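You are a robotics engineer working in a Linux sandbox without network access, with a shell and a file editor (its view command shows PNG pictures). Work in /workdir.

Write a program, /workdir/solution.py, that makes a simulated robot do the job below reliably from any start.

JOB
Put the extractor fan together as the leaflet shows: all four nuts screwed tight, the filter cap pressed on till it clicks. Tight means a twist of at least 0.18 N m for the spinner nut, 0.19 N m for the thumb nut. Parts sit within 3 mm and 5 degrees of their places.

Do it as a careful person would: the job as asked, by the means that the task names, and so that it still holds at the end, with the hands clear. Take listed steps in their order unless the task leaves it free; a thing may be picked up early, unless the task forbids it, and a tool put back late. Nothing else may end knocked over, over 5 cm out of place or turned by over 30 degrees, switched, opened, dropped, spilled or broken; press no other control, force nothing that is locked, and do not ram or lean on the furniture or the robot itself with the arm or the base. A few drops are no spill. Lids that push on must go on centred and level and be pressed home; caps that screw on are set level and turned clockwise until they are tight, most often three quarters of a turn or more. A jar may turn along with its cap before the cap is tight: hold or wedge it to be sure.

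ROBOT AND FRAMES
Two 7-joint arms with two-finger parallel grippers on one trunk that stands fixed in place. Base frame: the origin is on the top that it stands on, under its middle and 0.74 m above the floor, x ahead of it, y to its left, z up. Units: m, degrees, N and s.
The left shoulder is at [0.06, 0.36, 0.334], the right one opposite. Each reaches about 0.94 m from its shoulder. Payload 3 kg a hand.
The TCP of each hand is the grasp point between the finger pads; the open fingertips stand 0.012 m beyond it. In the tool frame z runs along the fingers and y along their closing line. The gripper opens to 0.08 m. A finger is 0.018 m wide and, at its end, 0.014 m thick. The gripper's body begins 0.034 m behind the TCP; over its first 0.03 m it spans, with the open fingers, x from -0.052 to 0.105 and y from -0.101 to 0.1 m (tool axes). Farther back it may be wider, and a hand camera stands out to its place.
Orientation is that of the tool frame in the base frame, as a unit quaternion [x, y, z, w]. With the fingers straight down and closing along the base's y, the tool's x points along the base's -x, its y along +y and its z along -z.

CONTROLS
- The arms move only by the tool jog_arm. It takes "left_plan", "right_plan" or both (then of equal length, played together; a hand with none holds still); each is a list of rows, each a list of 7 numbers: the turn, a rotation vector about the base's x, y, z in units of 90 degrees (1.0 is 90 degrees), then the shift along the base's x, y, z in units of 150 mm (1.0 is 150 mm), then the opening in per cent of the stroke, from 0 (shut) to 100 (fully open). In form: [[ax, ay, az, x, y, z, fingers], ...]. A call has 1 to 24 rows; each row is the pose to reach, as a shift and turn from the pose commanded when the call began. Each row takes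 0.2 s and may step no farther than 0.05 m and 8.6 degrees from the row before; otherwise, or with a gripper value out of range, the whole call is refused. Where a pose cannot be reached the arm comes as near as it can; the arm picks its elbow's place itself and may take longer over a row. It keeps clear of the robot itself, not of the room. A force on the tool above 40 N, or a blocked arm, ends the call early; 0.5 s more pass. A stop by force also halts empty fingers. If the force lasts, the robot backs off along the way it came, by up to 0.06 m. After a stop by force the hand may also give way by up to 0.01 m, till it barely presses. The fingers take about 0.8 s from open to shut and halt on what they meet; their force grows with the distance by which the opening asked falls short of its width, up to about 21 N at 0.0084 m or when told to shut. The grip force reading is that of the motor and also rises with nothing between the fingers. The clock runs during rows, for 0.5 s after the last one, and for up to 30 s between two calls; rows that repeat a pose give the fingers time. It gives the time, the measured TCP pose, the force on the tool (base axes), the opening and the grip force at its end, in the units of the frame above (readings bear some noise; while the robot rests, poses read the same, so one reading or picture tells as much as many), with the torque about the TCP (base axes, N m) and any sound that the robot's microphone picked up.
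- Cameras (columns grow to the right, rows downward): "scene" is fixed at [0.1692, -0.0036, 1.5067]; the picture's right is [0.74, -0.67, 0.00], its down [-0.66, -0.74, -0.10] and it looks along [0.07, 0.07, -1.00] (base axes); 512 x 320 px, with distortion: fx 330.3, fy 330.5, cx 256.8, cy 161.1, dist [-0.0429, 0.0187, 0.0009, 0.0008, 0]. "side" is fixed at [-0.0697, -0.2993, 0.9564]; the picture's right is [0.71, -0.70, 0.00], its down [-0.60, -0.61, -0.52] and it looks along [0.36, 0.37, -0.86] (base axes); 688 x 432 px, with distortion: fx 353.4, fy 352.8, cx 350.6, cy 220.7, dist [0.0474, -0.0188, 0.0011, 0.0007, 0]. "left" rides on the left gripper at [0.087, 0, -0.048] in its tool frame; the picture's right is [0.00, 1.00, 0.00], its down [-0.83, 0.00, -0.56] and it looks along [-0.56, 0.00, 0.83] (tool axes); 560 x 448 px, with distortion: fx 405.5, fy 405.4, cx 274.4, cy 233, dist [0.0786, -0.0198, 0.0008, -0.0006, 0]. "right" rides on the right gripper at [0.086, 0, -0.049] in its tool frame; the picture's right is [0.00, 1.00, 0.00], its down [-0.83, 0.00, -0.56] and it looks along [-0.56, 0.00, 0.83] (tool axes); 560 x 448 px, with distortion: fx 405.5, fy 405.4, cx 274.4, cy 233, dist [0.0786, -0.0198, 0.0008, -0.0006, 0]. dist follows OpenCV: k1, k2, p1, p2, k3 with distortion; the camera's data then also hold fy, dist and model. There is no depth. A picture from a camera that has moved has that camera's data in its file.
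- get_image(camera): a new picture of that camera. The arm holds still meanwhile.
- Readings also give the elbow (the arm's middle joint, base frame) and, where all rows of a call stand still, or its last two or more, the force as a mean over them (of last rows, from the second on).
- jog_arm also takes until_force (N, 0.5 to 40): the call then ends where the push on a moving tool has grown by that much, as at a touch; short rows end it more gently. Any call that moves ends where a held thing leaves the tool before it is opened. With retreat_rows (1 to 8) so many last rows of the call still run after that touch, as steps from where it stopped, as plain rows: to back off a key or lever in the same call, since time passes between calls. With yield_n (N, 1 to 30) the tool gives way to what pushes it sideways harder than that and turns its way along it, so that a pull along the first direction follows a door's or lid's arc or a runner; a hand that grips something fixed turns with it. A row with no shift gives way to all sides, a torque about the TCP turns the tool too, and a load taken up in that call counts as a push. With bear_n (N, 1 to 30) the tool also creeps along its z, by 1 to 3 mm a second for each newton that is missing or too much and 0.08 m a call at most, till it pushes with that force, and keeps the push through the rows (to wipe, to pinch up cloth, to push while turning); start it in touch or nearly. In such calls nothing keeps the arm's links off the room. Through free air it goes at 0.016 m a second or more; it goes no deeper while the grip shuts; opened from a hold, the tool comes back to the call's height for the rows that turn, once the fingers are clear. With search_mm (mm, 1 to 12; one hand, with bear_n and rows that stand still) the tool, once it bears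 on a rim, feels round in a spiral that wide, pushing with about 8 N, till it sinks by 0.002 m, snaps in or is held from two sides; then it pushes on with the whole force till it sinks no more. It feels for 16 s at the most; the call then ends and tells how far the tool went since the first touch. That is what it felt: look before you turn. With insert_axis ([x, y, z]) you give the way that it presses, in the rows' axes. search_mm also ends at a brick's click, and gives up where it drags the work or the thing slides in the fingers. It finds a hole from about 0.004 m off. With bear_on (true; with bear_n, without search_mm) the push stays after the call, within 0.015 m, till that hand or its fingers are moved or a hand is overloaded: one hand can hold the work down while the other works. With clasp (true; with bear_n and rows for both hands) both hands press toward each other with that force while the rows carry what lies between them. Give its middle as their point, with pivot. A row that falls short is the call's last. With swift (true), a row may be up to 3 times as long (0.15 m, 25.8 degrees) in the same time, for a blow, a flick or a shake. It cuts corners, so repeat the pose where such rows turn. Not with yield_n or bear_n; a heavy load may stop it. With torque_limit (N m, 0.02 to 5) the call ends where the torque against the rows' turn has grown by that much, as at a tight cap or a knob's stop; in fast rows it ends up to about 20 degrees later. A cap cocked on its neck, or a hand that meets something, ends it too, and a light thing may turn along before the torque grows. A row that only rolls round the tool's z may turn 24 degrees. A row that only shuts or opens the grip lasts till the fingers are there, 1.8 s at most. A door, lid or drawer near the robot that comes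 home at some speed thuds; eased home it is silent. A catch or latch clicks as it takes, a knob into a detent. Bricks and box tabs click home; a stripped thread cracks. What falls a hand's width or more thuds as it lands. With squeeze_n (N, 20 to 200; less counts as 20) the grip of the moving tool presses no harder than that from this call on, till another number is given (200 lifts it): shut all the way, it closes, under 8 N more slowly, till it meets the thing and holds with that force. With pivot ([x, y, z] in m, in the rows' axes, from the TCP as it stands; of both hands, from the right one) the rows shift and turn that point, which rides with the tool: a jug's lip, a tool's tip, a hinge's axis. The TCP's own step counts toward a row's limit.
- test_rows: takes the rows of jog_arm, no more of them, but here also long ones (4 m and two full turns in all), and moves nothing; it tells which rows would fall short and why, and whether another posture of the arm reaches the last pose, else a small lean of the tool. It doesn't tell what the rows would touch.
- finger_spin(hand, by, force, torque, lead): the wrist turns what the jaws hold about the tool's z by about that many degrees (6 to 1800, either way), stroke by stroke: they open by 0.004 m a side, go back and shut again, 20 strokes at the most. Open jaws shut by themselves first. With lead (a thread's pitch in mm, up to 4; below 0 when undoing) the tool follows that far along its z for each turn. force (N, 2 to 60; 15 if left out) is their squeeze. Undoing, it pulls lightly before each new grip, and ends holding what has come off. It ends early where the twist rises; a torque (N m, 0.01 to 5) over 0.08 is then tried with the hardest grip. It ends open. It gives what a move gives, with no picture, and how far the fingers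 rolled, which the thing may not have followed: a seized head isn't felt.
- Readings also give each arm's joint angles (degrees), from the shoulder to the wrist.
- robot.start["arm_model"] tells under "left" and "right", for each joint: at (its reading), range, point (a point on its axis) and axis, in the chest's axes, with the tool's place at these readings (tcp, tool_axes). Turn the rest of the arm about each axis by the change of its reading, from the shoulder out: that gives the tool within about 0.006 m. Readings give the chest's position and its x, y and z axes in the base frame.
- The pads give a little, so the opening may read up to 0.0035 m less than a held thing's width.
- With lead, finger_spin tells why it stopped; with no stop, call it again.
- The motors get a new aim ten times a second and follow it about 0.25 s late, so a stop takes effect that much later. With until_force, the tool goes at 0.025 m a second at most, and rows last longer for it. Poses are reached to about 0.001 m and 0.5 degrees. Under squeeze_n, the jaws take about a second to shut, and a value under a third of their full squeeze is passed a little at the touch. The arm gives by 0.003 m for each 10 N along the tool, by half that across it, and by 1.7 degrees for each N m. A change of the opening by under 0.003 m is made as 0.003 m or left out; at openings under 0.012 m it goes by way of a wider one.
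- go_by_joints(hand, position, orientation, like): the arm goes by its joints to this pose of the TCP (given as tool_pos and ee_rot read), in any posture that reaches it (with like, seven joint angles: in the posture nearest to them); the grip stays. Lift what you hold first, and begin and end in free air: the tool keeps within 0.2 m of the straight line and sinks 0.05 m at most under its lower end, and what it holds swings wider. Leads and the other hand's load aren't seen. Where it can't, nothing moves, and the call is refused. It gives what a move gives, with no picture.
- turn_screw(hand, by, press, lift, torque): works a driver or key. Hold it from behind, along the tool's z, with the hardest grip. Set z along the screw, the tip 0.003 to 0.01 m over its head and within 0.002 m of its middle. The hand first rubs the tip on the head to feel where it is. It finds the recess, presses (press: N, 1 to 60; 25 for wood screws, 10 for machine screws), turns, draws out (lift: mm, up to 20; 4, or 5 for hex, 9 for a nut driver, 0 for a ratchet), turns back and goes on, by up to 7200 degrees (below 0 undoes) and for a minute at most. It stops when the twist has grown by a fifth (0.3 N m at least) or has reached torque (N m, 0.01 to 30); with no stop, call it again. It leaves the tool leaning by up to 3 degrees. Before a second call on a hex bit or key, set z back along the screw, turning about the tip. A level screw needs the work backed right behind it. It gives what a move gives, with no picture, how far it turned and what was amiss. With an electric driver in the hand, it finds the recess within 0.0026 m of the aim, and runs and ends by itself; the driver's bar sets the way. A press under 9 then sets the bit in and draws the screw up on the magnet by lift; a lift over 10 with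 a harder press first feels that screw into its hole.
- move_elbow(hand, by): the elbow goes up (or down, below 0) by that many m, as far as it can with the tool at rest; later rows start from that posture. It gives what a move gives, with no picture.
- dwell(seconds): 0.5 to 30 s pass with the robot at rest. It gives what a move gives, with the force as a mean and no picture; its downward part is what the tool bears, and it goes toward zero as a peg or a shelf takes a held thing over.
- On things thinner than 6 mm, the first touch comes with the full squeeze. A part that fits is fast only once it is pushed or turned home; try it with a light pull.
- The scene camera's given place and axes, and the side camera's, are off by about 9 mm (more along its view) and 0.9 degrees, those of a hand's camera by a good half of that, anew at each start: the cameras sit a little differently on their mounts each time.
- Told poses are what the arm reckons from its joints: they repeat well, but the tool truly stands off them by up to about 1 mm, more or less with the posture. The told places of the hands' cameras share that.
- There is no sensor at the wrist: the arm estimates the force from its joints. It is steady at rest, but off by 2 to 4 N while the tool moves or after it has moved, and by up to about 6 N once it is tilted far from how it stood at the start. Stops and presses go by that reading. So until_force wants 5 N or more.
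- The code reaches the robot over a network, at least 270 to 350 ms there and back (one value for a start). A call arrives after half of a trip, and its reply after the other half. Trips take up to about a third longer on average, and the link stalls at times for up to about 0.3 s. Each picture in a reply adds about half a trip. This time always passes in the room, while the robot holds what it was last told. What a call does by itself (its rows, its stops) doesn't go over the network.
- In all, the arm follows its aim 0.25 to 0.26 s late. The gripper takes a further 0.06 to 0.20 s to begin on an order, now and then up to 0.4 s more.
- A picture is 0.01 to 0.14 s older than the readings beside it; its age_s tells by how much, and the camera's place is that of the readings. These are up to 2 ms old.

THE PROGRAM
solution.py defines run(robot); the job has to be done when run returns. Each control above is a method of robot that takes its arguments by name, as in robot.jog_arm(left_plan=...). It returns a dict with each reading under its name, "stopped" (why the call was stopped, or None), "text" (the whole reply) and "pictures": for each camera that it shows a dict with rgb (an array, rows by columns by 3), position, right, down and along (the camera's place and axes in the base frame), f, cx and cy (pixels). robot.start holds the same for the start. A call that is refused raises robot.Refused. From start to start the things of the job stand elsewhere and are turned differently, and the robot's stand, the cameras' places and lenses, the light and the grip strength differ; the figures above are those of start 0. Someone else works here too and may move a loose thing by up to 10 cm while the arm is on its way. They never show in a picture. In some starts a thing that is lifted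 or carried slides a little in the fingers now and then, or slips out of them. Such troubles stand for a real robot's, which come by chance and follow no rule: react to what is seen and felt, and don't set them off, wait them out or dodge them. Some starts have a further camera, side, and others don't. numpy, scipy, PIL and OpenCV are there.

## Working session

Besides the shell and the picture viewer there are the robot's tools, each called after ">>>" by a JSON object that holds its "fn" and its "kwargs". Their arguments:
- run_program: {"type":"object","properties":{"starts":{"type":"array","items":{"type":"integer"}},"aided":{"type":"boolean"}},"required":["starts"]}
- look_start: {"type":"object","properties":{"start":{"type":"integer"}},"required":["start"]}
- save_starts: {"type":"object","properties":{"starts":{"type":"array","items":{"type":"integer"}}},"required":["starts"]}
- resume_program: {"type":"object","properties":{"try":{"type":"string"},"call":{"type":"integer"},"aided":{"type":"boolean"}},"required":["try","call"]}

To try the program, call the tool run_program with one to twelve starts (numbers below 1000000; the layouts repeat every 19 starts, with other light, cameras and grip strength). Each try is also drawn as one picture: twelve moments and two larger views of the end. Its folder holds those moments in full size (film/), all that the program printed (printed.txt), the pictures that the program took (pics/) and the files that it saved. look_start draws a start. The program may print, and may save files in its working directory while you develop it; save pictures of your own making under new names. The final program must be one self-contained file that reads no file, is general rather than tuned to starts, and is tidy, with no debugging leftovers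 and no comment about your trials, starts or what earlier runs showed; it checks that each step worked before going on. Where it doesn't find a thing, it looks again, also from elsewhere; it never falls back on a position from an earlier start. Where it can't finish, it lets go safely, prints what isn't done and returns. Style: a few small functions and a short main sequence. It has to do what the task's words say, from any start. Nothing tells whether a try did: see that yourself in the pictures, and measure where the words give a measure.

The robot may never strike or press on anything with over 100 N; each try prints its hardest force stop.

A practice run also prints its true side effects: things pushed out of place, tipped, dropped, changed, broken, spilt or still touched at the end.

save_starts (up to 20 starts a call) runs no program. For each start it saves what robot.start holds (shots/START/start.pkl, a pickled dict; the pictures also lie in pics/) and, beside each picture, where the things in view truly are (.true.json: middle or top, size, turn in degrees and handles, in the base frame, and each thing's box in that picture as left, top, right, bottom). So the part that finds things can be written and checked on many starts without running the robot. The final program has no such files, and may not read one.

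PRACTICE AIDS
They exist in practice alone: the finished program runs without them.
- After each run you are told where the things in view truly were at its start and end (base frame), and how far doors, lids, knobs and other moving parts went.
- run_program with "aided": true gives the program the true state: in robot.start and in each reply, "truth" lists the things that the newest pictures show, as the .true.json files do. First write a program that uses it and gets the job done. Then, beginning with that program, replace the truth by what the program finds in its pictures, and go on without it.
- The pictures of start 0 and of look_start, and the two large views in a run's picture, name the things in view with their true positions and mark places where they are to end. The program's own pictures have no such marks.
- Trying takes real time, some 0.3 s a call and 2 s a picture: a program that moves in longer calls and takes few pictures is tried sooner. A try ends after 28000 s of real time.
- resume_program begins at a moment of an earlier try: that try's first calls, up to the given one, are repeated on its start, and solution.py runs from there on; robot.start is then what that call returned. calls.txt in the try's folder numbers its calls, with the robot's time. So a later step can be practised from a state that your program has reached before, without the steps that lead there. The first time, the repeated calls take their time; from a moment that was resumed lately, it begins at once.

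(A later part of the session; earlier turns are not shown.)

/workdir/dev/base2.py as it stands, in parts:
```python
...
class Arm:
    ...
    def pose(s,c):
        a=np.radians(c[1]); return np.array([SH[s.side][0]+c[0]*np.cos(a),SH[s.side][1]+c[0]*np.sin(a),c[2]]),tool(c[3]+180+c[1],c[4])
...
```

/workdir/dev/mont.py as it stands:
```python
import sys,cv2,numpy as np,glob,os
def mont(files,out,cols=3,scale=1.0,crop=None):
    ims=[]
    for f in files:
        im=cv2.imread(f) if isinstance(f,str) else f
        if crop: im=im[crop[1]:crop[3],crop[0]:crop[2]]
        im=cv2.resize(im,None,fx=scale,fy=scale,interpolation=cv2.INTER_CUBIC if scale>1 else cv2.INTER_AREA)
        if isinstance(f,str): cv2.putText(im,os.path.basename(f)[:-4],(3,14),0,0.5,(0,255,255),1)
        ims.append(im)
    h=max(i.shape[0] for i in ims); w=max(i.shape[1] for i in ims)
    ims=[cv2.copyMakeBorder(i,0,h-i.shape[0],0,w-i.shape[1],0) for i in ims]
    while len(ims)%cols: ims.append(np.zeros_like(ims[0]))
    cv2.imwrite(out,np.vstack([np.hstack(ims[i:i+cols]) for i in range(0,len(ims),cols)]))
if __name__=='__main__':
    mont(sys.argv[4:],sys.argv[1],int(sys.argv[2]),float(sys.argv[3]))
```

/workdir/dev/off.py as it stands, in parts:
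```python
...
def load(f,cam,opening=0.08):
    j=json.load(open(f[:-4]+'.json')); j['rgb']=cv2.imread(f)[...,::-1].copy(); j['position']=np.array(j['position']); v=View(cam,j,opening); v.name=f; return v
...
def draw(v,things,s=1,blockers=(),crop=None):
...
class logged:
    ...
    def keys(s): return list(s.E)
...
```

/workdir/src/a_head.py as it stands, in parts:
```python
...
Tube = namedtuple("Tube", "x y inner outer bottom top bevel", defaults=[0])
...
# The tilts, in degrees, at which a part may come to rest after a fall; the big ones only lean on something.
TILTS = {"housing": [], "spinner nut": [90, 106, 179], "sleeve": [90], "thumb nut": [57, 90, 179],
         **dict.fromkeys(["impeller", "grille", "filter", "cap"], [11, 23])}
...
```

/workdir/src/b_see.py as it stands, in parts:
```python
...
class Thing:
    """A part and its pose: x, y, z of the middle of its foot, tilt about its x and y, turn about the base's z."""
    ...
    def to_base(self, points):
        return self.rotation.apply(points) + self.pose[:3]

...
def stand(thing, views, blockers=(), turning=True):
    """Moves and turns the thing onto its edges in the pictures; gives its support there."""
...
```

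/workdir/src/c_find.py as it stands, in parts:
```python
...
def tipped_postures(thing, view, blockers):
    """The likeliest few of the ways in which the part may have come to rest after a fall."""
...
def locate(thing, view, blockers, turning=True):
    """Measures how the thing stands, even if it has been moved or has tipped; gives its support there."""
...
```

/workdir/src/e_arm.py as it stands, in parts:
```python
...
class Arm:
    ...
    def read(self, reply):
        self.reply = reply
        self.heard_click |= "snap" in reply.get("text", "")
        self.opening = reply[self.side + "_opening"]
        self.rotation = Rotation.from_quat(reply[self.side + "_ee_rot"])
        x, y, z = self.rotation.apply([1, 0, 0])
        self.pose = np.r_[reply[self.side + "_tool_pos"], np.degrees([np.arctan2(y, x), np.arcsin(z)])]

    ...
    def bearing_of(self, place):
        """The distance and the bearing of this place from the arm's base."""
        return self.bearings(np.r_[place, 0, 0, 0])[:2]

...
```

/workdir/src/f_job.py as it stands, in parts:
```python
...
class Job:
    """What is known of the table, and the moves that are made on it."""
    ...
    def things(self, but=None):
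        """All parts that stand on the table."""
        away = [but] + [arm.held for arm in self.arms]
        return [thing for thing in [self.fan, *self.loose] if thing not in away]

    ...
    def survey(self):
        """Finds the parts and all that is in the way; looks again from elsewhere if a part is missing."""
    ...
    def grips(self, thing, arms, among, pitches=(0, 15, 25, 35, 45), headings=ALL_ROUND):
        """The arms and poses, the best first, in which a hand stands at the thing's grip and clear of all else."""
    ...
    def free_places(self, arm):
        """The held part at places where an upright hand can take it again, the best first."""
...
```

>>> {"fn": "run_program", "kwargs": {"starts": [65,67,78,81,74,75,68,71], "aided": true}}

```text
start 65: the program ran to its end; ended at 1014 s after 429 calls; force stops 0; side effects: none; picture: runs/028_start65/film.png
truly, at the start (base frame, m): fan housing middle [0.361, 0.308, 0.042], turned -94.0 degrees; impeller middle [0.147, 0.095, 0.013], turned -174.0 degrees; rubber sleeve middle [0.461, 0.621, 0.01], turned -90.0 degrees; rubber sleeve middle [0.505, 0.644, 0.01], turned 45.0 degrees; rubber sleeve middle [0.421, 0.451, 0.01], turned -17.0 degrees; fan grille middle [0.11, 0.639, 0.015], turned 151.0 degrees; grease filter middle [0.188, -0.116, 0.009], turned 99.0 degrees; spinner nut middle [0.181, 0.28, 0.01], turned 48.0 degrees; thumb nut middle [0.342, 0.02, 0.008], turned 91.0 degrees; thumb nut middle [0.345, 0.144, 0.008], turned -113.0 degrees; thumb nut middle [0.467, 0.045, 0.008], turned -109.0 degrees; filter cap middle [0.384, 0.637, 0.009], turned -97.0 degrees; leaflet middle [0.614, 0.246, 0.133], turned -90.0 degrees
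truly, at the end (base frame, m): fan housing middle [0.355, -0.028, 0.042], turned -105.0 degrees; impeller middle [0.147, 0.095, 0.013], turned -174.0 degrees; rubber sleeve middle [0.332, 0.057, 0.056], turned -133.0 degrees; rubber sleeve middle [0.292, -0.09, 0.056], turned 173.0 degrees; rubber sleeve middle [0.44, -0.052, 0.056], turned -50.0 degrees; fan grille middle [0.11, 0.639, 0.015], turned 151.0 degrees; grease filter middle [0.188, -0.116, 0.009], turned 99.0 degrees; spinner nut middle [0.181, 0.28, 0.01], turned 48.0 degrees; thumb nut middle [0.277, 0.116, 0.008], turned 90.0 degrees; thumb nut middle [0.345, 0.144, 0.008], turned -113.0 degrees; thumb nut middle [0.425, 0.143, 0.008], turned -49.0 degrees; filter cap middle [0.384, 0.637, 0.009], turned -97.0 degrees; amber soap bottle middle [0.36, -0.45, 0.052], turned -94.0 degrees; leaflet middle [0.624, -0.345, 0.133], turned -90.0 degrees
Mishap: the thumb nut is not where it was
Mishap: there is no room to put the sleeve down
Mishap: there is no room to put the sleeve down
Mishap: there is no room to put the sleeve down
Mishap: there is no room to put the sleeve down
Mishap: the sleeve slipped out of the fingers
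Mishap: there is no room to put the sleeve down
Mishap: there is no room to put the sleeve down
Mishap: there is no room to put the sleeve down
Mishap: there is no room to put the sleeve down
Mishap: there is no room to put the sleeve down
The fan is put together.

start 67: the program ran to its end; ended at 620 s after 285 calls; force stops 0; side effects: none; picture: runs/028_start67/film.png
truly, at the start (base frame, m): fan housing middle [0.261, 0.313, 0.042], turned -74.0 degrees; impeller middle [0.218, 0.041, 0.013], turned 79.0 degrees; rubber sleeve middle [0.389, 0.12, 0.01], turned 162.0 degrees; rubber sleeve middle [0.244, 0.15, 0.01], turned -68.0 degrees; rubber sleeve middle [0.408, 0.321, 0.01], turned -177.0 degrees; fan grille middle [0.5, 0.636, 0.015], turned -122.0 degrees; grease filter middle [0.098, -0.159, 0.009], turned -75.0 degrees; spinner nut middle [0.487, -0.004, 0.01], turned -21.0 degrees; thumb nut middle [0.451, 0.196, 0.008], turned 28.0 degrees; thumb nut middle [0.368, 0.021, 0.008], turned 158.0 degrees; thumb nut middle [0.275, -0.253, 0.008], turned 175.0 degrees; filter cap middle [0.466, 0.336, 0.009], turned -82.0 degrees; leaflet middle [0.619, 0.182, 0.133], turned -89.0 degrees
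truly, at the end (base frame, m): fan housing middle [0.429, -0.131, 0.042], turned -178.0 degrees; impeller middle [0.218, 0.041, 0.013], turned 79.0 degrees; rubber sleeve middle [0.433, -0.218, 0.056], turned -169.0 degrees; rubber sleeve middle [0.351, -0.09, 0.056], turned 15.0 degrees; rubber sleeve middle [0.503, -0.084, 0.056], turned -104.0 degrees; fan grille middle [0.5, 0.636, 0.015], turned -122.0 degrees; grease filter middle [0.098, -0.159, 0.009], turned -75.0 degrees; spinner nut middle [0.323, 0.159, 0.01], turned 90.0 degrees; thumb nut middle [0.451, 0.196, 0.008], turned 28.0 degrees; thumb nut middle [0.368, 0.021, 0.008], turned 158.0 degrees; thumb nut middle [0.252, -0.182, 0.008], turned -164.0 degrees; filter cap middle [0.466, 0.336, 0.009], turned -82.0 degrees; leaflet middle [0.624, -0.445, 0.133], turned -90.0 degrees
The fan is put together.

start 78: the program ran to its end; ended at 332 s after 136 calls; force stops 0; side effects: none; picture: runs/028_start78/film.png
truly, at the start (base frame, m): fan housing middle [0.27, 0.273, 0.042], turned -179.0 degrees; impeller middle [0.135, 0.026, 0.013], turned 179.0 degrees; rubber sleeve middle [0.356, 0.579, 0.01], turned 139.0 degrees; rubber sleeve middle [0.497, 0.381, 0.01], turned -120.0 degrees; rubber sleeve middle [0.449, 0.368, 0.01], turned 90.0 degrees; fan grille middle [0.121, 0.539, 0.015], turned -60.0 degrees; grease filter middle [0.292, -0.198, 0.009], turned 145.0 degrees; spinner nut middle [0.429, 0.192, 0.01], turned 179.0 degrees; thumb nut middle [0.322, 0.133, 0.008], turned 111.0 degrees; thumb nut middle [0.538, -0.179, 0.008], turned -3.0 degrees; thumb nut middle [0.407, 0.142, 0.008], turned -174.0 degrees; filter cap middle [0.319, 0.432, 0.009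], turned -7.0 degrees; leaflet middle [0.627, 0.24, 0.133], turned -89.0 degrees
truly, at the end (base frame, m): fan housing middle [0.379, -0.022, 0.042], turned 121.0 degrees; impeller middle [0.379, -0.02, 0.049], turned 99.0 degrees; rubber sleeve middle [0.356, 0.579, 0.01], turned 139.0 degrees; rubber sleeve middle [0.497, 0.381, 0.01], turned -120.0 degrees; rubber sleeve middle [0.449, 0.368, 0.01], turned 90.0 degrees; fan grille middle [0.121, 0.539, 0.015], turned -60.0 degrees; grease filter middle [0.292, -0.198, 0.009], turned 145.0 degrees; spinner nut middle [0.429, 0.192, 0.01], turned 179.0 degrees; thumb nut middle [0.322, 0.133, 0.008], turned 111.0 degrees; thumb nut middle [0.381, 0.49, 0.008], turned 93.0 degrees; thumb nut middle [0.407, 0.142, 0.008], turned -174.0 degrees; filter cap middle [0.319, 0.432, 0.009], turned -7.0 degrees; pump spring middle [0.25, -0.32, 0.013], turned 180.0 degrees; pot brush middle [0.335, -0.355, 0.041], turned 180.0 degrees; leaflet middle [0.627, 0.24, 0.133], turned -89.0 degrees; brush cup middle [0.23, -0.39, 0.024], turned 180.0 degrees
Mishap: the left arm did not get through: None
                                  ^^^^^^^^^
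AttributeError: 'Job' object has no attribute 'stop_at'

start 81: the program ran to its end; ended at 958 s after 395 calls; force stops 0; side effects: none; picture: runs/028_start81/film.png
truly, at the start (base frame, m): fan housing middle [0.312, 0.417, 0.042], turned -87.0 degrees; impeller middle [0.173, 0.185, 0.013], turned 93.0 degrees; rubber sleeve middle [0.284, 0.174, 0.01], turned -16.0 degrees; rubber sleeve middle [0.525, 0.677, 0.01], turned -117.0 degrees; rubber sleeve middle [0.444, 0.358, 0.01], turned 45.0 degrees; fan grille middle [0.307, 0.657, 0.015], turned 152.0 degrees; grease filter middle [0.179, -0.042, 0.009], turned 72.0 degrees; spinner nut middle [0.496, -0.075, 0.01], turned 82.0 degrees; thumb nut middle [0.36, 0.09, 0.008], turned 12.0 degrees; thumb nut middle [0.463, -0.017, 0.008], turned 63.0 degrees; thumb nut middle [0.429, -0.141, 0.008], turned 54.0 degrees; filter cap middle [0.522, 0.588, 0.009], turned -115.0 degrees; leaflet middle [0.598, 0.282, 0.133], turned -88.0 degrees; pot brush middle [0.335, -0.255, 0.041], turned -180.0 degrees; pump spring middle [0.25, -0.22, 0.013], turned -180.0 degrees; leaflet middle [0.624, -0.345, 0.133], turned -90.0 degrees
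truly, at the end (base frame, m): fan housing middle [0.359, 0.013, 0.042], turned -167.0 degrees; impeller middle [0.173, 0.185, 0.013], turned 93.0 degrees; rubber sleeve middle [0.379, -0.073, 0.056], turned -67.0 degrees; rubber sleeve middle [0.444, 0.724, 0.009], turned -103.0 degrees; rubber sleeve middle [0.319, -0.465, 0.009], turned 137.0 degrees; fan grille middle [0.307, 0.657, 0.015], turned 152.0 degrees; grease filter middle [0.179, -0.042, 0.009], turned 72.0 degrees; spinner nut middle [0.533, -0.053, 0.01], turned 81.0 degrees; thumb nut middle [0.413, 0.264, 0.008], turned 64.0 degrees; thumb nut middle [0.373, 0.197, 0.008], turned 83.0 degrees; thumb nut middle [0.429, -0.141, 0.008], turned 54.0 degrees; filter cap middle [0.522, 0.588, 0.009], turned -115.0 degrees; amber soap bottle middle [0.36, -0.45, 0.052], turned -94.0 degrees; leaflet middle [0.624, -0.345, 0.133], turned -90.0 degrees
Mishap: there is no room to put the sleeve down
Mishap: there is no room to put the sleeve down
Mishap: the sleeve slipped out of the fingers
Mishap: the fingers did not close on the sleeve
Mishap: the fingers did not close on the sleeve
Mishap: the fingers did not close on the sleeve
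Mishap: the fingers did not close on the sleeve
Mishap: the fingers did not close on the sleeve
Giving up. Not done: sleeve, sleeve, impeller, spinner nut, grille, thumb nut, thumb nut, thumb nut, filter, cap

start 74: the program ran to its end; ended at 728 s after 309 calls; force stops 0; side effects: vent sleeve is still touched; picture: runs/028_start74/film.png
truly, at the start (base frame, m): fan housing middle [0.266, 0.453, 0.042], turned -68.0 degrees; impeller middle [0.338, 0.187, 0.013], turned 24.0 degrees; rubber sleeve middle [0.586, 0.616, 0.01], turned -84.0 degrees; rubber sleeve middle [0.43, 0.365, 0.01], turned 127.0 degrees; rubber sleeve middle [0.425, 0.431, 0.01], turned -66.0 degrees; fan grille middle [0.349, 0.727, 0.015], turned -168.0 degrees; grease filter middle [0.203, -0.043, 0.009], turned -140.0 degrees; spinner nut middle [0.468, 0.068, 0.01], turned -138.0 degrees; thumb nut middle [0.206, 0.226, 0.008], turned -171.0 degrees; thumb nut middle [0.378, -0.138, 0.008], turned -126.0 degrees; thumb nut middle [0.481, 0.0, 0.008], turned 178.0 degrees; filter cap middle [0.521, 0.596, 0.009], turned 15.0 degrees; leaflet middle [0.62, 0.296, 0.133], turned -93.0 degrees; leaflet middle [0.624, -0.345, 0.133], turned -90.0 degrees
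truly, at the end (base frame, m): fan housing middle [0.317, -0.001, 0.042], turned -168.0 degrees; impeller middle [0.338, 0.187, 0.013], turned 24.0 degrees; rubber sleeve middle [0.413, 0.552, 0.009], turned 21.0 degrees; rubber sleeve middle [0.39, -0.682, 0.009], turned 46.0 degrees; rubber sleeve middle [0.414, -0.39, 0.473], turned -165.0 degrees; fan grille middle [0.349, 0.727, 0.015], turned -168.0 degrees; grease filter middle [0.132, 0.109, 0.009], turned 132.0 degrees; spinner nut middle [0.565, -0.044, 0.01], turned -168.0 degrees; thumb nut middle [0.206, 0.226, 0.008], turned -171.0 degrees; thumb nut middle [0.416, -0.156, 0.008], turned -126.0 degrees; thumb nut middle [0.481, 0.0, 0.008], turned 178.0 degrees; filter cap middle [0.521, 0.596, 0.009], turned 15.0 degrees; amber soap bottle middle [0.36, -0.45, 0.052], turned -94.0 degrees; leaflet middle [0.624, -0.345, 0.133], turned -90.0 degrees
Mishap: the filter is not where it was
Mishap: there is no room to put the sleeve down
Mishap: there is no room to put the sleeve down
Mishap: there is no room to put the sleeve down
Mishap: there is no room to put the sleeve down
Mishap: there is no room to put the sleeve down
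Mishap: there is no room to put the sleeve down
Mishap: there is no room to put the sleeve down
Mishap: there is no room to put the sleeve down
Giving up. Not done: sleeve, sleeve, sleeve, impeller, spinner nut, grille, thumb nut, thumb nut, thumb nut, filter, cap

start 75: the program ran to its end; ended at 795 s after 368 calls; force stops 0; side effects: none; picture: runs/028_start75/film.png
truly, at the start (base frame, m): fan housing middle [0.261, 0.331, 0.042], turned 20.0 degrees; impeller middle [0.224, 0.0, 0.013], turned 173.0 degrees; rubber sleeve middle [0.222, 0.147, 0.01], turned 53.0 degrees; rubber sleeve middle [0.558, 0.523, 0.01], turned 61.0 degrees; rubber sleeve middle [0.428, 0.624, 0.01], turned 169.0 degrees; fan grille middle [0.206, 0.627, 0.015], turned 52.0 degrees; grease filter middle [0.281, -0.206, 0.009], turned 110.0 degrees; spinner nut middle [0.428, -0.174, 0.01], turned -120.0 degrees; thumb nut middle [0.273, 0.118, 0.008], turned -9.0 degrees; thumb nut middle [0.132, 0.135, 0.008], turned -171.0 degrees; thumb nut middle [0.338, -0.01, 0.008], turned 63.0 degrees; filter cap middle [0.451, 0.445, 0.009], turned -86.0 degrees; leaflet middle [0.624, -0.445, 0.133], turned -90.0 degrees; pot brush middle [0.335, -0.355, 0.041], turned -180.0 degrees
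truly, at the end (base frame, m): fan housing middle [0.315, 0.001, 0.042], turned -58.0 degrees; impeller middle [0.368, 0.183, 0.013], turned 73.0 degrees; rubber sleeve middle [0.318, -0.087, 0.056], turned -155.0 degrees; rubber sleeve middle [0.237, 0.043, 0.056], turned -112.0 degrees; rubber sleeve middle [0.389, 0.047, 0.056], turned 77.0 degrees; fan grille middle [0.206, 0.627, 0.015], turned 52.0 degrees; grease filter middle [0.281, -0.206, 0.009], turned 110.0 degrees; spinner nut middle [0.428, -0.174, 0.01], turned -120.0 degrees; thumb nut middle [0.144, 0.053, 0.008], turned 51.0 degrees; thumb nut middle [0.132, 0.135, 0.008], turned -171.0 degrees; thumb nut middle [0.52, -0.154, 0.008], turned 124.0 degrees; filter cap middle [0.451, 0.445, 0.009], turned -86.0 degrees; leaflet middle [0.624, -0.445, 0.133], turned -90.0 degrees
Mishap: there is no room to put the sleeve down
The fan is put together.

start 68: the program ran to its end; ended at 784 s after 348 calls; force stops 0; side effects: none; picture: runs/028_start68/film.png
truly, at the start (base frame, m): fan housing middle [0.321, 0.29, 0.042], turned 98.0 degrees; impeller middle [0.245, 0.084, 0.013], turned 176.0 degrees; rubber sleeve middle [0.361, 0.706, 0.01], turned 79.0 degrees; rubber sleeve middle [0.426, 0.584, 0.01], turned -19.0 degrees; rubber sleeve middle [0.394, 0.751, 0.01], turned -92.0 degrees; fan grille middle [0.265, 0.555, 0.015], turned 105.0 degrees; grease filter middle [0.344, -0.133, 0.009], turned -93.0 degrees; spinner nut middle [0.101, 0.079, 0.01], turned 27.0 degrees; thumb nut middle [0.498, -0.004, 0.008], turned -93.0 degrees; thumb nut middle [0.463, 0.097, 0.008], turned 134.0 degrees; thumb nut middle [0.586, -0.003, 0.008], turned 31.0 degrees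; filter cap middle [0.542, 0.689, 0.009], turned -127.0 degrees; leaflet middle [0.618, 0.351, 0.133], turned -88.0 degrees; leaflet middle [0.624, -0.345, 0.133], turned -90.0 degrees; pot brush middle [0.335, -0.255, 0.041], turned 180.0 degrees
truly, at the end (base frame, m): fan housing middle [0.392, -0.051, 0.042], turned 67.0 degrees; impeller middle [0.245, 0.084, 0.013], turned 176.0 degrees; rubber sleeve middle [0.311, -0.016, 0.056], turned 97.0 degrees; rubber sleeve middle [0.403, -0.138, 0.056], turned 75.0 degrees; rubber sleeve middle [0.462, 0.003, 0.056], turned -137.0 degrees; fan grille middle [0.265, 0.555, 0.015], turned 105.0 degrees; grease filter middle [0.161, -0.12, 0.009], turned -113.0 degrees; spinner nut middle [0.101, 0.079, 0.01], turned 27.0 degrees; thumb nut middle [0.404, 0.15, 0.008], turned -103.0 degrees; thumb nut middle [0.463, 0.097, 0.008], turned 134.0 degrees; thumb nut middle [0.586, -0.003, 0.008], turned 31.0 degrees; filter cap middle [0.542, 0.689, 0.009], turned -127.0 degrees; amber soap bottle middle [0.36, -0.45, 0.052], turned -94.0 degrees; leaflet middle [0.624, -0.345, 0.133], turned -90.0 degrees
Mishap: there is no room to put the sleeve down
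Mishap: the sleeve slipped out of the fingers
The fan is put together.

start 71: the program ran to its end; ended at 1165 s after 503 calls; force stops 0; side effects: vent nut is still touched; picture: runs/028_start71/film.png
truly, at the start (base frame, m): fan housing middle [0.258, 0.191, 0.042], turned 95.0 degrees; impeller middle [0.205, -0.031, 0.013], turned -14.0 degrees; rubber sleeve middle [0.472, 0.258, 0.01], turned 68.0 degrees; rubber sleeve middle [0.477, 0.333, 0.01], turned 156.0 degrees; rubber sleeve middle [0.479, 0.654, 0.01], turned -81.0 degrees; fan grille middle [0.263, 0.483, 0.015], turned 107.0 degrees; grease filter middle [0.344, -0.23, 0.009], turned 178.0 degrees; spinner nut middle [0.405, 0.111, 0.01], turned -106.0 degrees; thumb nut middle [0.379, 0.034, 0.008], turned -103.0 degrees; thumb nut middle [0.228, -0.235, 0.008], turned -8.0 degrees; thumb nut middle [0.367, -0.099, 0.008], turned -71.0 degrees; filter cap middle [0.456, 0.57, 0.009], turned -58.0 degrees; leaflet middle [0.624, 0.247, 0.133], turned -89.0 degrees; leaflet middle [0.624, -0.445, 0.133], turned -90.0 degrees
truly, at the end (base frame, m): fan housing middle [0.401, -0.052, 0.042], turned 64.0 degrees; impeller middle [0.205, -0.031, 0.013], turned -14.0 degrees; rubber sleeve middle [0.407, -0.14, 0.056], turned -24.0 degrees; rubber sleeve middle [0.321, -0.014, 0.056], turned 68.0 degrees; rubber sleeve middle [0.473, -0.002, 0.056], turned -158.0 degrees; fan grille middle [0.263, 0.483, 0.015], turned 107.0 degrees; grease filter middle [0.344, -0.23, 0.009], turned 178.0 degrees; spinner nut middle [0.405, 0.111, 0.01], turned -106.0 degrees; thumb nut middle [0.321, -0.014, 0.085], turned -127.0 degrees; thumb nut middle [0.369, 0.485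, 0.474], turned 94.0 degrees; thumb nut middle [0.408, -0.14, 0.085], turned 98.0 degrees; filter cap middle [0.456, 0.57, 0.009], turned -58.0 degrees; leaflet middle [0.624, -0.445, 0.133], turned -90.0 degrees
Mishap: the thumb nut slipped out of the fingers
Mishap: the thumb nut slipped out of the fingers
Mishap: the thumb nut does not keep its place
Mishap: the thumb nut does not keep its place
Mishap: the thumb nut does not keep its place
Mishap: there is no room to put the thumb nut down
Mishap: there is no room to put the thumb nut down
Mishap: there is no room to put the thumb nut down
Mishap: there is no room to put the thumb nut down
Giving up. Not done: thumb nut, impeller, spinner nut, grille, filter, cap
```

```bash
cd /workdir; for s in 65 81 74 75 68 71; do echo == $s; n=$(grep -m1 "no room" runs/028_start$s/log.txt | awk '{print $1}'); grep -v "  \. " runs/028_start$s/log.txt | awk -v n=$n '$1>=n-22 && $1<=n' | sed 's/  */ /g; s/hand would fall short//' | cut -c1-190 | grep -v "^ *[0-9]* [0-9.]* [lr] jog" | tail -9; done
```

```text
== 65
 190 444.6 SURVEY [('housing', [0.356, -0.029]), ('grille', [0.114, 0.646]), ('filter', [0.187, -0.116]), ('impeller', [0.149, 0.094]), ('thumb nut', [0.345, 0.143]), ('thumb nut', [0.425, 0
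 191 444.6 PLAN sleeve ('left', array([ 0.336, 13.985, 0.019, -43.985, 0. ]))
 192 444.6 PLAN sleeve ('left', array([ 0.336, 13.985, 0.019, -43.985, 0. ]))
 194 474.3 LOC sleeve [ 0.3921 0.4516 0.0089 1.1107 -1.1107 0.1278] sup 0.60 n 110 err [7.1 7.6] dz -9.9 tilt 90
 195 474.3 PLAN sleeve ('left', array([ 0.333, 14.846, 0.014, -52.525, 0. ]))
 197 477.7 LOC sleeve [ 0.3918 0.4515 0.0089 1.1107 -1.1107 0.1362] sup 0.70 n 80 err [6.8 7.5] dz -9.9 tilt 90
 199 479.6 LOC sleeve [ 0.3923 0.4513 0.0089 1.1107 -1.1107 0.1275] sup 0.62 n 113 err [7.3 7.3] dz -9.9 tilt 90
 203 487.4 MISHAP there is no room to put the sleeve down
== 81
 195 450.6 PLAN sleeve ('right', array([ 0.733, 67.999, 0.019, 42.001, 0. ]))
 196 450.6 PLAN sleeve ('right', array([ 0.733, 67.999, 0.019, 42.001, 0. ]))
 198 456.9 LOC sleeve [ 0.3418 0.3128 0.0089 -0.7854 -1.3603 -0.0958] sup 0.63 n 111 err [ 8.8 -7.2] dz -9.9 tilt 90
 199 456.9 PLAN sleeve ('right', array([ 0.731, 67.803, 0.014, 76.708, 0. ]))
 201 461.0 LOC sleeve [ 0.3417 0.3126 0.0089 -0.7854 -1.3603 -0.0966] sup 0.78 n 111 err [ 8.7 -7.4] dz -9.9 tilt 90
 203 463.0 LOC sleeve [ 0.3413 0.313 0.0089 -0.7854 -1.3603 -0.0941] sup 0.73 n 150 err [ 8.3 -7. ] dz -9.9 tilt 90
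 208 471.2 test: right : row 10, 11 (row 10: joint 7 at its end (1 is at the shoulder); short by 0.027 m and 98.0 degrees; another posture of the arm reaches the last pose)
 208 471.2 PLAN sleeve None
 208 471.2 MISHAP there is no room to put the sleeve down
== 74
 230 537.2 LOC sleeve [ 0.3562 0.2923 0.0089 1.3603 -0.7854 -0.144 ] sup 0.85 n 109 err [5.2 8.3] dz -9.9 tilt 90
 232 539.1 LOC sleeve [ 0.3565 0.2919 0.0089 1.3603 -0.7854 -0.1404] sup 0.81 n 147 err [5.5 7.9] dz -9.9 tilt 90
 237 547.9 test: right : row 7, 8, 9, 10, 11 (row 7: joint 7 at its end (1 is at the shoulder); short by 0.05 m and 149.0 degrees; another posture of the arm reaches the last pose)
 237 547.9 PLAN sleeve None
 238 547.9 test: right : row 7, 8, 9, 10, 11 (row 7: joint 7 at its end (1 is at the shoulder); short by 0.05 m and 149.0 degrees; another posture of the arm reaches the last pose)
 238 547.9 PLAN sleeve None
 239 547.9 test: right : row 7, 8, 9, 10, 11 (row 7: joint 7 at its end (1 is at the shoulder); short by 0.048 m and 149.0 degrees; another posture of the arm reaches the last pose)
 239 547.9 PLAN sleeve None
 239 547.9 MISHAP there is no room to put the sleeve down
== 75
 151 341.5 INDUCED lay sleeve 90
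 153 346.1 test: right : row 7, 8, 9, 10 (row 7: the arm would meet the robot's body; short by 0.015 m and 60.0 degrees; another posture of the arm reaches the last pose)
 154 346.1 test: right : row 7, 8, 9, 10 (row 7: the arm would meet the robot's body; short by 0.017 m and 67.0 degrees; another posture of the arm reaches the last pose)
 155 346.1 PLAN sleeve ('right', array([ 0.531, 72.195, 0.022, -82.195, -20. ]))
 158 355.9 LOC sleeve [0.2209 0.1461 0. ] sup 0.85 n 130 err [-1.1 -0.9] dz 0.0 tilt 0
 160 357.8 LOC sleeve [0.2206 0.1464 0. ] sup 0.79 n 172 err [-1.4 -0.6] dz 0.0 tilt 0
 164 365.8 PLAN sleeve None
 164 365.8 PLAN sleeve None
 164 365.8 MISHAP there is no room to put the sleeve down
== 68
 209 469.9 INSPECT sleeve -0.0 0.79 err [ 0.2 -0.5] dz -0.0 tilt 180
 209 469.9 DONE 10 left
 210 469.9 PLAN sleeve ('left', array([ 0.456, 55.598, 0.019, -55.598, 0. ]))
 211 469.9 PLAN sleeve ('left', array([ 0.456, 55.598, 0.019, -55.598, 0. ]))
 214 481.9 LOC sleeve [ 0.3057 0.7381 0.0089 -0.4066 1.5173 -0.0326] sup 0.70 n 109 err [-11.3 -2.9] dz -9.9 tilt 90
 215 481.9 PLAN sleeve ('left', array([ 0.456, 56.385, 0.017, -43.255, 45. ]))
 217 485.9 LOC sleeve [ 0.3052 0.7382 0.0089 -0.4066 1.5173 -0.0309] sup 0.57 n 97 err [-11.8 -2.8] dz -9.9 tilt 90
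 219 487.6 LOC sleeve [ 0.3057 0.7385 0.0089 -0.4066 1.5173 -0.0341] sup 0.57 n 138 err [-11.3 -2.5] dz -9.9 tilt 90
 223 495.3 MISHAP there is no room to put the sleeve down
== 71
 477 1102.1 INSPECT thumb nut None 0.07 err [ 65.5 138.1] dz 6.0 tilt 0
 479 1109.4 PLAN thumb nut ('left', array([ 0.559, -71.705, 0.016, -38.295, 0. ]))
 480 1109.4 PLAN thumb nut ('left', array([ 0.559, -71.705, 0.016, -38.295, 0. ]))
 483 1119.5 LOC thumb nut [ 0.2343 -0.1693 -0. ] sup 0.33 n 170 err [ 0.3 -3.3] dz 3.0 tilt 47
 485 1122.5 LOC thumb nut [ 0.2335 -0.1579 0.0074 0.9948 0. 0.0669] sup 0.43 n 262 err [-0.5 8.1] dz -4.4 tilt 47
 486 1122.5 PLAN thumb nut ('left', array([ 0.559, -71.83 , 0.019, -14.337, 15. ]))
 488 1127.0 LOC thumb nut [ 0.2336 -0.1577 0.0074 0.9948 0. 0.0869] sup 0.41 n 172 err [-0.4 8.3] dz -4.4 tilt 47
 490 1130.1 LOC thumb nut [ 0.2341 -0.1582 0.0074 0.9948 0. 0.0376] sup 0.35 n 252 err [0.1 7.8] dz -4.4 tilt 47
 494 1139.3 MISHAP there is no room to put the thumb nut down
```

```bash
cd /workdir; grep -h "LOC thumb nut\|INDUCED lay thumb" runs/02*/log.txt | awk '{print $NF}' | sort -n | uniq -c | tr '\n' ';'; echo; cat dev/t24.py; grep -v "  \. " runs/028_start71/log.txt | grep "INDUCED\|MISHAP\|LOC thumb\|PLAN thumb" | sed 's/  */ /g' | cut -c1-150 | awk '$1>330' | head -60
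```

```text
    490 0;      1 nut;     18 47;      3 90;
exec(open('/workdir/dev/off.py').read())
import re,time
class Rb: start=pickle.load(open('/workdir/shots/0/start.pkl','rb'))
for s in sys.argv[1:]:
    V=logged(f'runs/{s}'); K=V.keys(); views=[V[k] for k in K[:9]]
    job=Job(Rb); job.look_round=lambda:views; job.calibrate_cameras=lambda v:None
    t0=time.time(); job.survey()
    T=true_things(int(s.split('start')[1])); bad=[(t.name,t.xy.round(3)) for t in job.things() if min(np.linalg.norm(t.xy-u.xy) for u in T if u.name==t.name)>0.01]
    moved=[]
    class A: held=None
    def take(p): moved.append((p.name,[(a.side[0],int(q[4])) for a,q in job.grips(p,job.arms,job.things())[:1]])); return p
    def put(p):
        if p is job.fan: p.pose[:2]=job.bench.xy
    job.take,job.put_down=take,put
    job.set_up(False)
    print(s[-2:],len(job.loose),bad,'bench',job.bench.xy.round(3),[round(float(np.linalg.norm(a.base-job.bench.xy)),2) for a in job.arms],moved,'pitched',[(p.name,int(g[0][1][4]) if g else None) for p in job.loose if p.name not in [m[0] for m in moved] and (not (g:=job.grips(p,job.arms,job.things())) or g[0][1][4])],flush=True)
 348 738.4 PLAN thumb nut ('right', array([ 0.547, 40.892, 0.087, 49.108, 0. ]))
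 354 777.8 PLAN thumb nut ('left', array([ 0.559, -71.73 , 0.016, -48.27 , 0. ]))
 355 777.8 PLAN thumb nut ('left', array([ 0.559, -71.73 , 0.016, -48.27 , 0. ]))
 358 787.9 LOC thumb nut [ 0.2344 -0.1771 0.0074 -0.9948 -0. 0.0739] sup 0.43 n 168 err [ 0.4 -11.1] dz -4.4 tilt 47
 359 787.9 PLAN thumb nut ('left', array([ 0.552, -71.676, 0.016, -14.087, 0. ]))
 361 792.6 LOC thumb nut [ 0.234 -0.1652 0.1273] sup 0.35 n 171 err [-0. 0.8] dz 3.0 tilt 47
 362 792.6 PLAN thumb nut ('left', array([ 0.553, -71.672, 0.016, -48.328, 0. ]))
 364 797.3 LOC thumb nut [ 0.2341 -0.177 0.0074 -0.9609 0.2575 0.3023] sup 0.41 n 168 err [ 0.1 -11. ] dz -4.4 tilt 47
 365 797.3 PLAN thumb nut ('left', array([ 0.552, -71.66 , 0.016, -16.021, 0. ]))
 367 801.9 LOC thumb nut [ 0.234 -0.1651 0.4551] sup 0.30 n 169 err [0. 0.9] dz 3.0 tilt 47
 367 801.9 MISHAP the thumb nut does not keep its place
 388 839.4 PLAN thumb nut ('right', array([ 0.547, 40.902, 0.087, 49.098, 0. ]))
 394 884.2 PLAN thumb nut ('left', array([ 0.56 , -71.661, 0.016, -38.339, 0. ]))
 395 884.2 PLAN thumb nut ('left', array([ 0.56 , -71.661, 0.016, -38.339, 0. ]))
 398 895.5 LOC thumb nut [ 0.2341 -0.1691 -0. ] sup 0.30 n 172 err [ 0.1 -3.1] dz 3.0 tilt 47
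 400 898.5 LOC thumb nut [ 0.2336 -0.1579 0.0074 0.9948 0. 0.0494] sup 0.43 n 261 err [-0.4 8.1] dz -4.4 tilt 47
 401 898.5 PLAN thumb nut ('left', array([ 0.559, -71.836, 0.019, -15.333, 15. ]))
 403 903.1 LOC thumb nut [ 0.2338 -0.1574 0.0127 1.5708 -0. 0.0482] sup 0.44 n 167 err [-0.2 8.6] dz -9.7 tilt 47
 404 903.1 PLAN thumb nut ('left', array([ 0.553, -71.631, 0.021, -15.606, 45. ]))
 406 908.7 LOC thumb nut [ 0.2359 -0.1764 0.0074 -0.9948 -0. 0.1454] sup 0.46 n 152 err [ 1.9 -10.4] dz -4.4 tilt 47
 407 908.7 PLAN thumb nut ('left', array([ 0.551, -71.609, 0.019, -10.06 , 15. ]))
 409 913.2 LOC thumb nut [ 0.2332 -0.1568 0.0127 1.5173 0.4066 -0.1503] sup 0.50 n 165 err [-0.8 9.2] dz -9.7 tilt 47
 409 913.2 MISHAP the thumb nut does not keep its place
 431 954.1 PLAN thumb nut ('right', array([ 0.547, 40.878, 0.087, 49.122, 0. ]))
 437 999.1 PLAN thumb nut ('left', array([ 0.56 , -71.723, 0.016, -38.277, 0. ]))
 438 999.1 PLAN thumb nut ('left', array([ 0.56 , -71.723, 0.016, -38.277, 0. ]))
 441 1010.2 LOC thumb nut [ 0.2346 -0.1693 0. ] sup 0.30 n 172 err [ 0.6 -3.3] dz 3.0 tilt 47
 443 1013.1 LOC thumb nut [ 0.2333 -0.1577 0.0074 0.9948 0. 0.0643] sup 0.40 n 226 err [-0.7 8.3] dz -4.4 tilt 47
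 444 1013.1 PLAN thumb nut ('left', array([ 0.559, -71.842, 0.019, -14.475, 15. ]))
 446 1017.5 LOC thumb nut [ 0.236 -0.1892 0.0127 -1.5708 0. 0.0739] sup 0.43 n 165 err [ 2. -23.2] dz -9.7 tilt 47
 447 1017.5 PLAN thumb nut ('left', array([ 0.562, -71.868, 0.018, -13.898, 0. ]))
 449 1021.5 LOC thumb nut [ 0.234 -0.1574 0.0074 0.9948 -0. 0.0441] sup 0.39 n 191 err [0. 8.6] dz -4.4 tilt 47
 450 1021.5 PLAN thumb nut ('left', array([ 0.559, -71.792, 0.019, -15.679, 15. ]))
 452 1025.7 LOC thumb nut [ 0.2338 -0.1572 0.0127 1.5708 -0. 0.0672] sup 0.47 n 167 err [-0.2 8.8] dz -9.7 tilt 47
 452 1025.7 MISHAP the thumb nut does not keep its place
 473 1064.2 PLAN thumb nut ('right', array([ 0.547, 40.873, 0.087, 49.127, 0. ]))
 479 1109.4 PLAN thumb nut ('left', array([ 0.559, -71.705, 0.016, -38.295, 0. ]))
 480 1109.4 PLAN thumb nut ('left', array([ 0.559, -71.705, 0.016, -38.295, 0. ]))
 483 1119.5 LOC thumb nut [ 0.2343 -0.1693 -0. ] sup 0.33 n 170 err [ 0.3 -3.3] dz 3.0 tilt 47
 485 1122.5 LOC thumb nut [ 0.2335 -0.1579 0.0074 0.9948 0. 0.0669] sup 0.43 n 262 err [-0.5 8.1] dz -4.4 tilt 47
 486 1122.5 PLAN thumb nut ('left', array([ 0.559, -71.83 , 0.019, -14.337, 15. ]))
 488 1127.0 LOC thumb nut [ 0.2336 -0.1577 0.0074 0.9948 0. 0.0869] sup 0.41 n 172 err [-0.4 8.3] dz -4.4 tilt 47
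 490 1130.1 LOC thumb nut [ 0.2341 -0.1582 0.0074 0.9948 0. 0.0376] sup 0.35 n 252 err [0.1 7.8] dz -4.4 tilt 47
 494 1139.3 MISHAP there is no room to put the thumb nut down
 495 1142.2 MISHAP there is no room to put the thumb nut down
 498 1152.9 MISHAP there is no room to put the thumb nut down
 500 1157.5 MISHAP there is no room to put the thumb nut down
 501 1160.8 MISHAP too many mishaps in one step
 502 1162.1 MISHAP there is no room to put the thumb nut down
```

```bash
cd /workdir; sed -i 's/"thumb nut": \[57, 90, 179\]/"thumb nut": [47, 90, 179]/' src/a_head.py; grep -l "LOC thumb.*tilt 47" runs/02*/log.txt; cat > dev/t39.py <<'EOF'
exec(open('/workdir/dev/off.py').read())
import re
ims=[]
for s in ('028_start71','025_start67'):
  V=logged('runs/'+s); L=open(f'runs/{s}/log.txt').read()
  for n in re.findall(r'^ *(\d+) +[\d.]+ LOC thumb nut.*tilt (?:47|90)',L,re.M):
    v=V[int(n)]; t=max([t for t in v.e['truth'] if t['name']=='thumb nut'],key=lambda t:t['tilt'])
    th=Thing('thumb nut',np.add(t['centre'][:2],[.002,-.002])); up=stand(deepcopy(th),[v])
    G=[(round(float(stand(g,[v])),2),round(g.tilt),round(g.lean)) for g in tipped_postures(th,v,[])]
    r=locate(th,v,[]); print(n,t['tilt'],f'up {up:.2f} ->',round(th.tilt),round(th.lean),f'{r:.2f}',((th.to_base([0,0,.008])-t['centre'])*1000).round(1),[max(g for g in G if g[1]==k) for k in (47,90,179)])
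    ims.append(np.vstack([draw(v,[th],4,crop=64)]))
while len(ims)%7: ims.append(0*ims[0])
cv2.imwrite('tmp/a.png',np.vstack([np.hstack(ims[i:i+7]) for i in range(0,len(ims),7)]))
EOF
python3 dev/t39.py
```

```text
runs/028_start71/log.txt
222 90 up 0.26 -> 90 110 0.54 [-0.3  0.3 -0.3] [(0.48, 47, 14), (0.62, 90, 111), (0.37, 179, -60)]
228 90 up 0.23 -> 90 109 0.45 [ 0.3  1.2 -0.3] [(0.36, 47, -58), (0.51, 90, 110), (0.35, 179, -106)]
230 90 up 0.19 -> 90 108 0.42 [ 0.9  1.  -0.3] [(0.32, 47, 110), (0.49, 90, 108), (0.39, 179, 104)]
358 47 up 0.33 -> 47 -86 0.53 [-0.4 -0.2 -0.3] [(0.6, 47, -85), (0.44, 90, -95), (0.31, 179, -150)]
361 47 up 0.30 -> 47 -86 0.46 [-0.  -0.1 -0.3] [(0.54, 47, -84), (0.36, 90, 99), (0.28, 179, -45)]
364 47 up 0.33 -> 47 -84 0.56 [-0.3 -0.  -0.3] [(0.63, 47, -84), (0.39, 90, -93), (0.36, 179, 0)]
367 47 up 0.30 -> 47 -86 0.38 [-0.  -0.2 -0.3] [(0.47, 47, -81), (0.31, 90, 91), (0.28, 179, 75)]
398 47 up 0.31 -> 47 -86 0.38 [ 0.1  0.1 -0.3] [(0.47, 47, -89), (0.35, 90, 89), (0.31, 179, 75)]
400 47 up 0.19 -> 47 -86 0.47 [-0.3 -0.5 -0.3] [(0.54, 47, -87), (0.29, 90, -1), (0.23, 179, -46)]
403 47 up 0.34 -> 47 -86 0.50 [ 0.3 -0.5 -0.3] [(0.57, 47, -86), (0.46, 90, -90), (0.34, 179, 15)]
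406 47 up 0.32 -> 47 -87 0.56 [ 0.3 -0.6 -0.3] [(0.63, 47, -87), (0.36, 90, -175), (0.31, 179, 151)]
409 47 up 0.31 -> 47 -87 0.57 [ 0.2 -0.3 -0.3] [(0.64, 47, -86), (0.5, 90, -84), (0.28, 179, -60)]
441 47 up 0.33 -> 47 -86 0.40 [ 0.3  0.1 -0.3] [(0.47, 47, -86), (0.35, 90, 88), (0.33, 179, 105)]
443 47 up 0.19 -> 47 -86 0.50 [-0.4 -0.4 -0.3] [(0.57, 47, -86), (0.33, 90, 85), (0.22, 179, 150)]
446 47 up 0.28 -> 47 -86 0.51 [ 0.4 -0.5 -0.3] [(0.58, 47, -86), (0.44, 90, -86), (0.32, 179, 150)]
449 47 up 0.28 -> 90 -87 0.32 [0.4 0.9 1.7] [(0.47, 47, -85), (0.38, 90, -87), (0.32, 179, -45)]
452 47 up 0.33 -> 47 -87 0.52 [ 0.3 -0.4 -0.3] [(0.59, 47, -85), (0.48, 90, -88), (0.34, 179, -135)]
483 47 up 0.33 -> 47 -85 0.42 [-0.1  0.1 -0.3] [(0.49, 47, -85), (0.35, 90, 87), (0.33, 179, -90)]
485 47 up 0.18 -> 47 -85 0.48 [-0.4 -0.5 -0.3] [(0.55, 47, -85), (0.29, 90, 70), (0.2, 179, 31)]
488 47 up 0.30 -> 47 -86 0.52 [ 0.3 -0.3 -0.3] [(0.59, 47, -85), (0.43, 90, -86), (0.35, 179, 30)]
490 47 up 0.22 -> 47 -80 0.31 [-0.5 -0.5 -0.3] [(0.39, 47, -90), (0.3, 90, -87), (0.29, 179, 90)]
```

View /workdir/tmp/a.png

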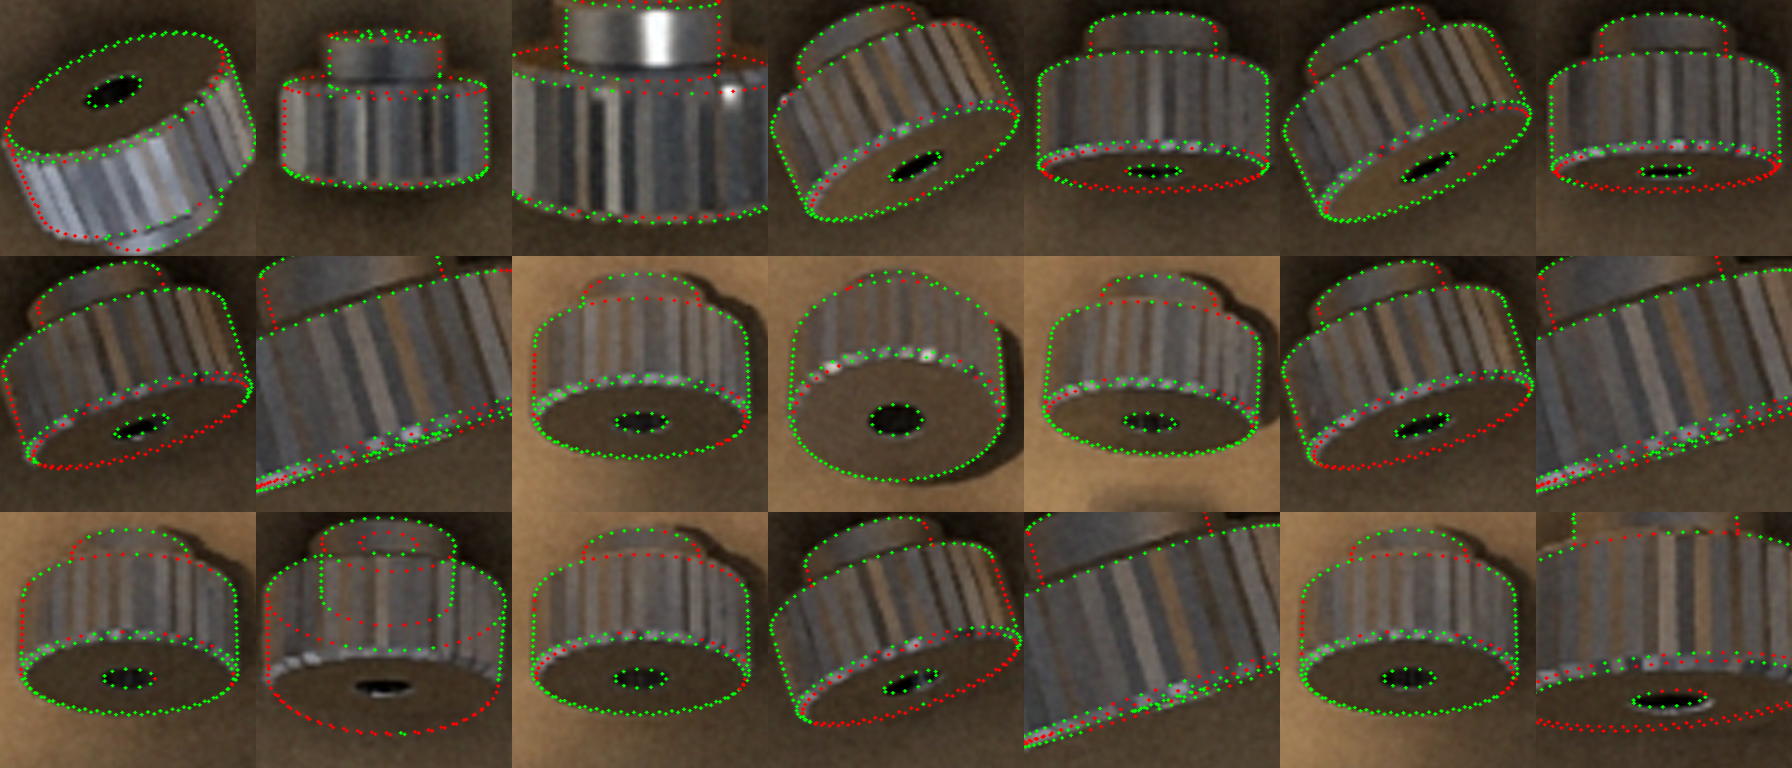

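```bash
cd /workdir; cat > dev/t40.py <<'EOF'
exec(open('/workdir/dev/off.py').read())
class Rb: start=pickle.load(open('/workdir/shots/0/start.pkl','rb'))
for s,n,side in (('028_start65',199,0),('028_start68',219,0),('028_start71',490,0),('028_start81',203,1),('028_start74',232,1)):
    V=logged(f'runs/{s}'); K=V.keys(); views=[V[k] for k in K[:9]]
    job=Job(Rb); job.look_round=lambda:views; job.calibrate_cameras=lambda v:None; job.survey()
    e=V[n].e; job.fan.pose=e['fan']; job.loose=[Thing(*l) for l in e['loose']]
    job.bench=Thing('housing',e['bench']); job.bench.bulk.append(Tube(0,0,0,job.bench.radius+.005,0,.096))
    arm=job.arms[side]; arm.pose=e['pose']; arm.held=min(job.loose,key=lambda t:np.linalg.norm(t.xy-arm.pose[:2])); arm.level=50
    calls=[]; old=job.room_to_turn
    def rt(arm,p):
        h=arm.bearing_of(p.xy)[1]+180; calls.append((arm.bearing_of(p.xy).round(2).tolist(),[len(job.grips(p,[arm],job.things(),[k],[h])) for k in (-20,45,50)])); return old(arm,p)
    job.room_to_turn=rt
    print(s,arm.held.name,arm.held.lying,len(list(job.free_places(arm))),calls[:12])
EOF
python3 dev/t40.py
```

```text
028_start65 sleeve True 0 [([0.42, 26.57], [1, 1, 0]), ([0.43, 28.61], [1, 1, 0]), ([0.44, 23.4], [1, 0, 0]), ([0.46, 28.25], [1, 0, 0]), ([0.46, 27.9], [1, 0, 0]), ([0.42, 57.82], [1, 0, 0]), ([0.53, 44.54], [0, 0, 0]), ([0.47, 53.28], [1, 0, 0]), ([0.48, 52.99], [1, 0, 0]), ([0.43, 31.05], [1, 1, 0]), ([0.51, 49.94], [1, 0, 0]), ([0.47, 55.57], [1, 0, 0])]
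028_start68 sleeve True 0 [([0.45, 56.66], [1, 0, 0]), ([0.46, 53.48], [1, 0, 0]), ([0.45, 52.57], [1, 0, 0]), ([0.43, 57.57], [1, 0, 0]), ([0.48, 57.77], [1, 0, 0]), ([0.44, 50.66], [1, 0, 0]), ([0.46, 50.95], [1, 0, 0]), ([0.45, 39.97], [1, 1, 0]), ([0.47, 59.62], [0, 0, 0]), ([0.49, 52.7], [1, 0, 0]), ([0.45, 61.17], [0, 0, 0]), ([0.47, 49.53], [1, 0, 0])]
028_start71 thumb nut True 0 [([0.43, -25.73], [1, 0, 0]), ([0.45, -25.54], [1, 0, 0]), ([0.44, -19.6], [1, 0, 0]), ([0.42, 45.57], [1, 0, 0]), ([0.46, -25.0], [1, 0, 0]), ([0.43, 46.7], [1, 0, 0]), ([0.44, 39.87], [1, 0, 0]), ([0.54, 25.71], [0, 0, 0]), ([0.53, 26.66], [0, 0, 0]), ([0.53, 29.82], [0, 0, 0]), ([0.43, -11.94], [1, 0, 0]), ([0.53, 31.11], [0, 0, 0])]
028_start81 sleeve True 1 [([0.44, 22.92], [1, 0, 0]), ([0.45, 22.23], [1, 0, 0]), ([0.46, -47.12], [1, 1, 1]), ([0.42, 11.2], [0, 0, 0]), ([0.44, 17.03], [1, 0, 0]), ([0.44, 16.45], [1, 0, 0]), ([0.43, -46.68], [0, 1, 1]), ([0.43, -46.51], [0, 1, 1]), ([0.43, -45.95], [0, 1, 1]), ([0.46, -35.57], [0, 0, 0]), ([0.42, -42.13], [0, 1, 1]), ([0.43, -39.77], [0, 1, 1])]
028_start74 sleeve True 1 [([0.47, 34.3], [0, 0, 0]), ([0.51, 33.38], [0, 0, 0]), ([0.52, 33.26], [0, 0, 0]), ([0.47, 32.06], [0, 0, 0]), ([0.53, 30.85], [0, 0, 0]), ([0.47, 27.33], [1, 0, 0]), ([0.45, 26.68], [1, 0, 0]), ([0.42, 11.26], [1, 0, 0]), ([0.46, -45.0], [1, 1, 1]), ([0.47, 25.91], [1, 0, 0]), ([0.43, 14.93], [1, 0, 0]), ([0.47, -43.8], [1, 0, 0])]
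```

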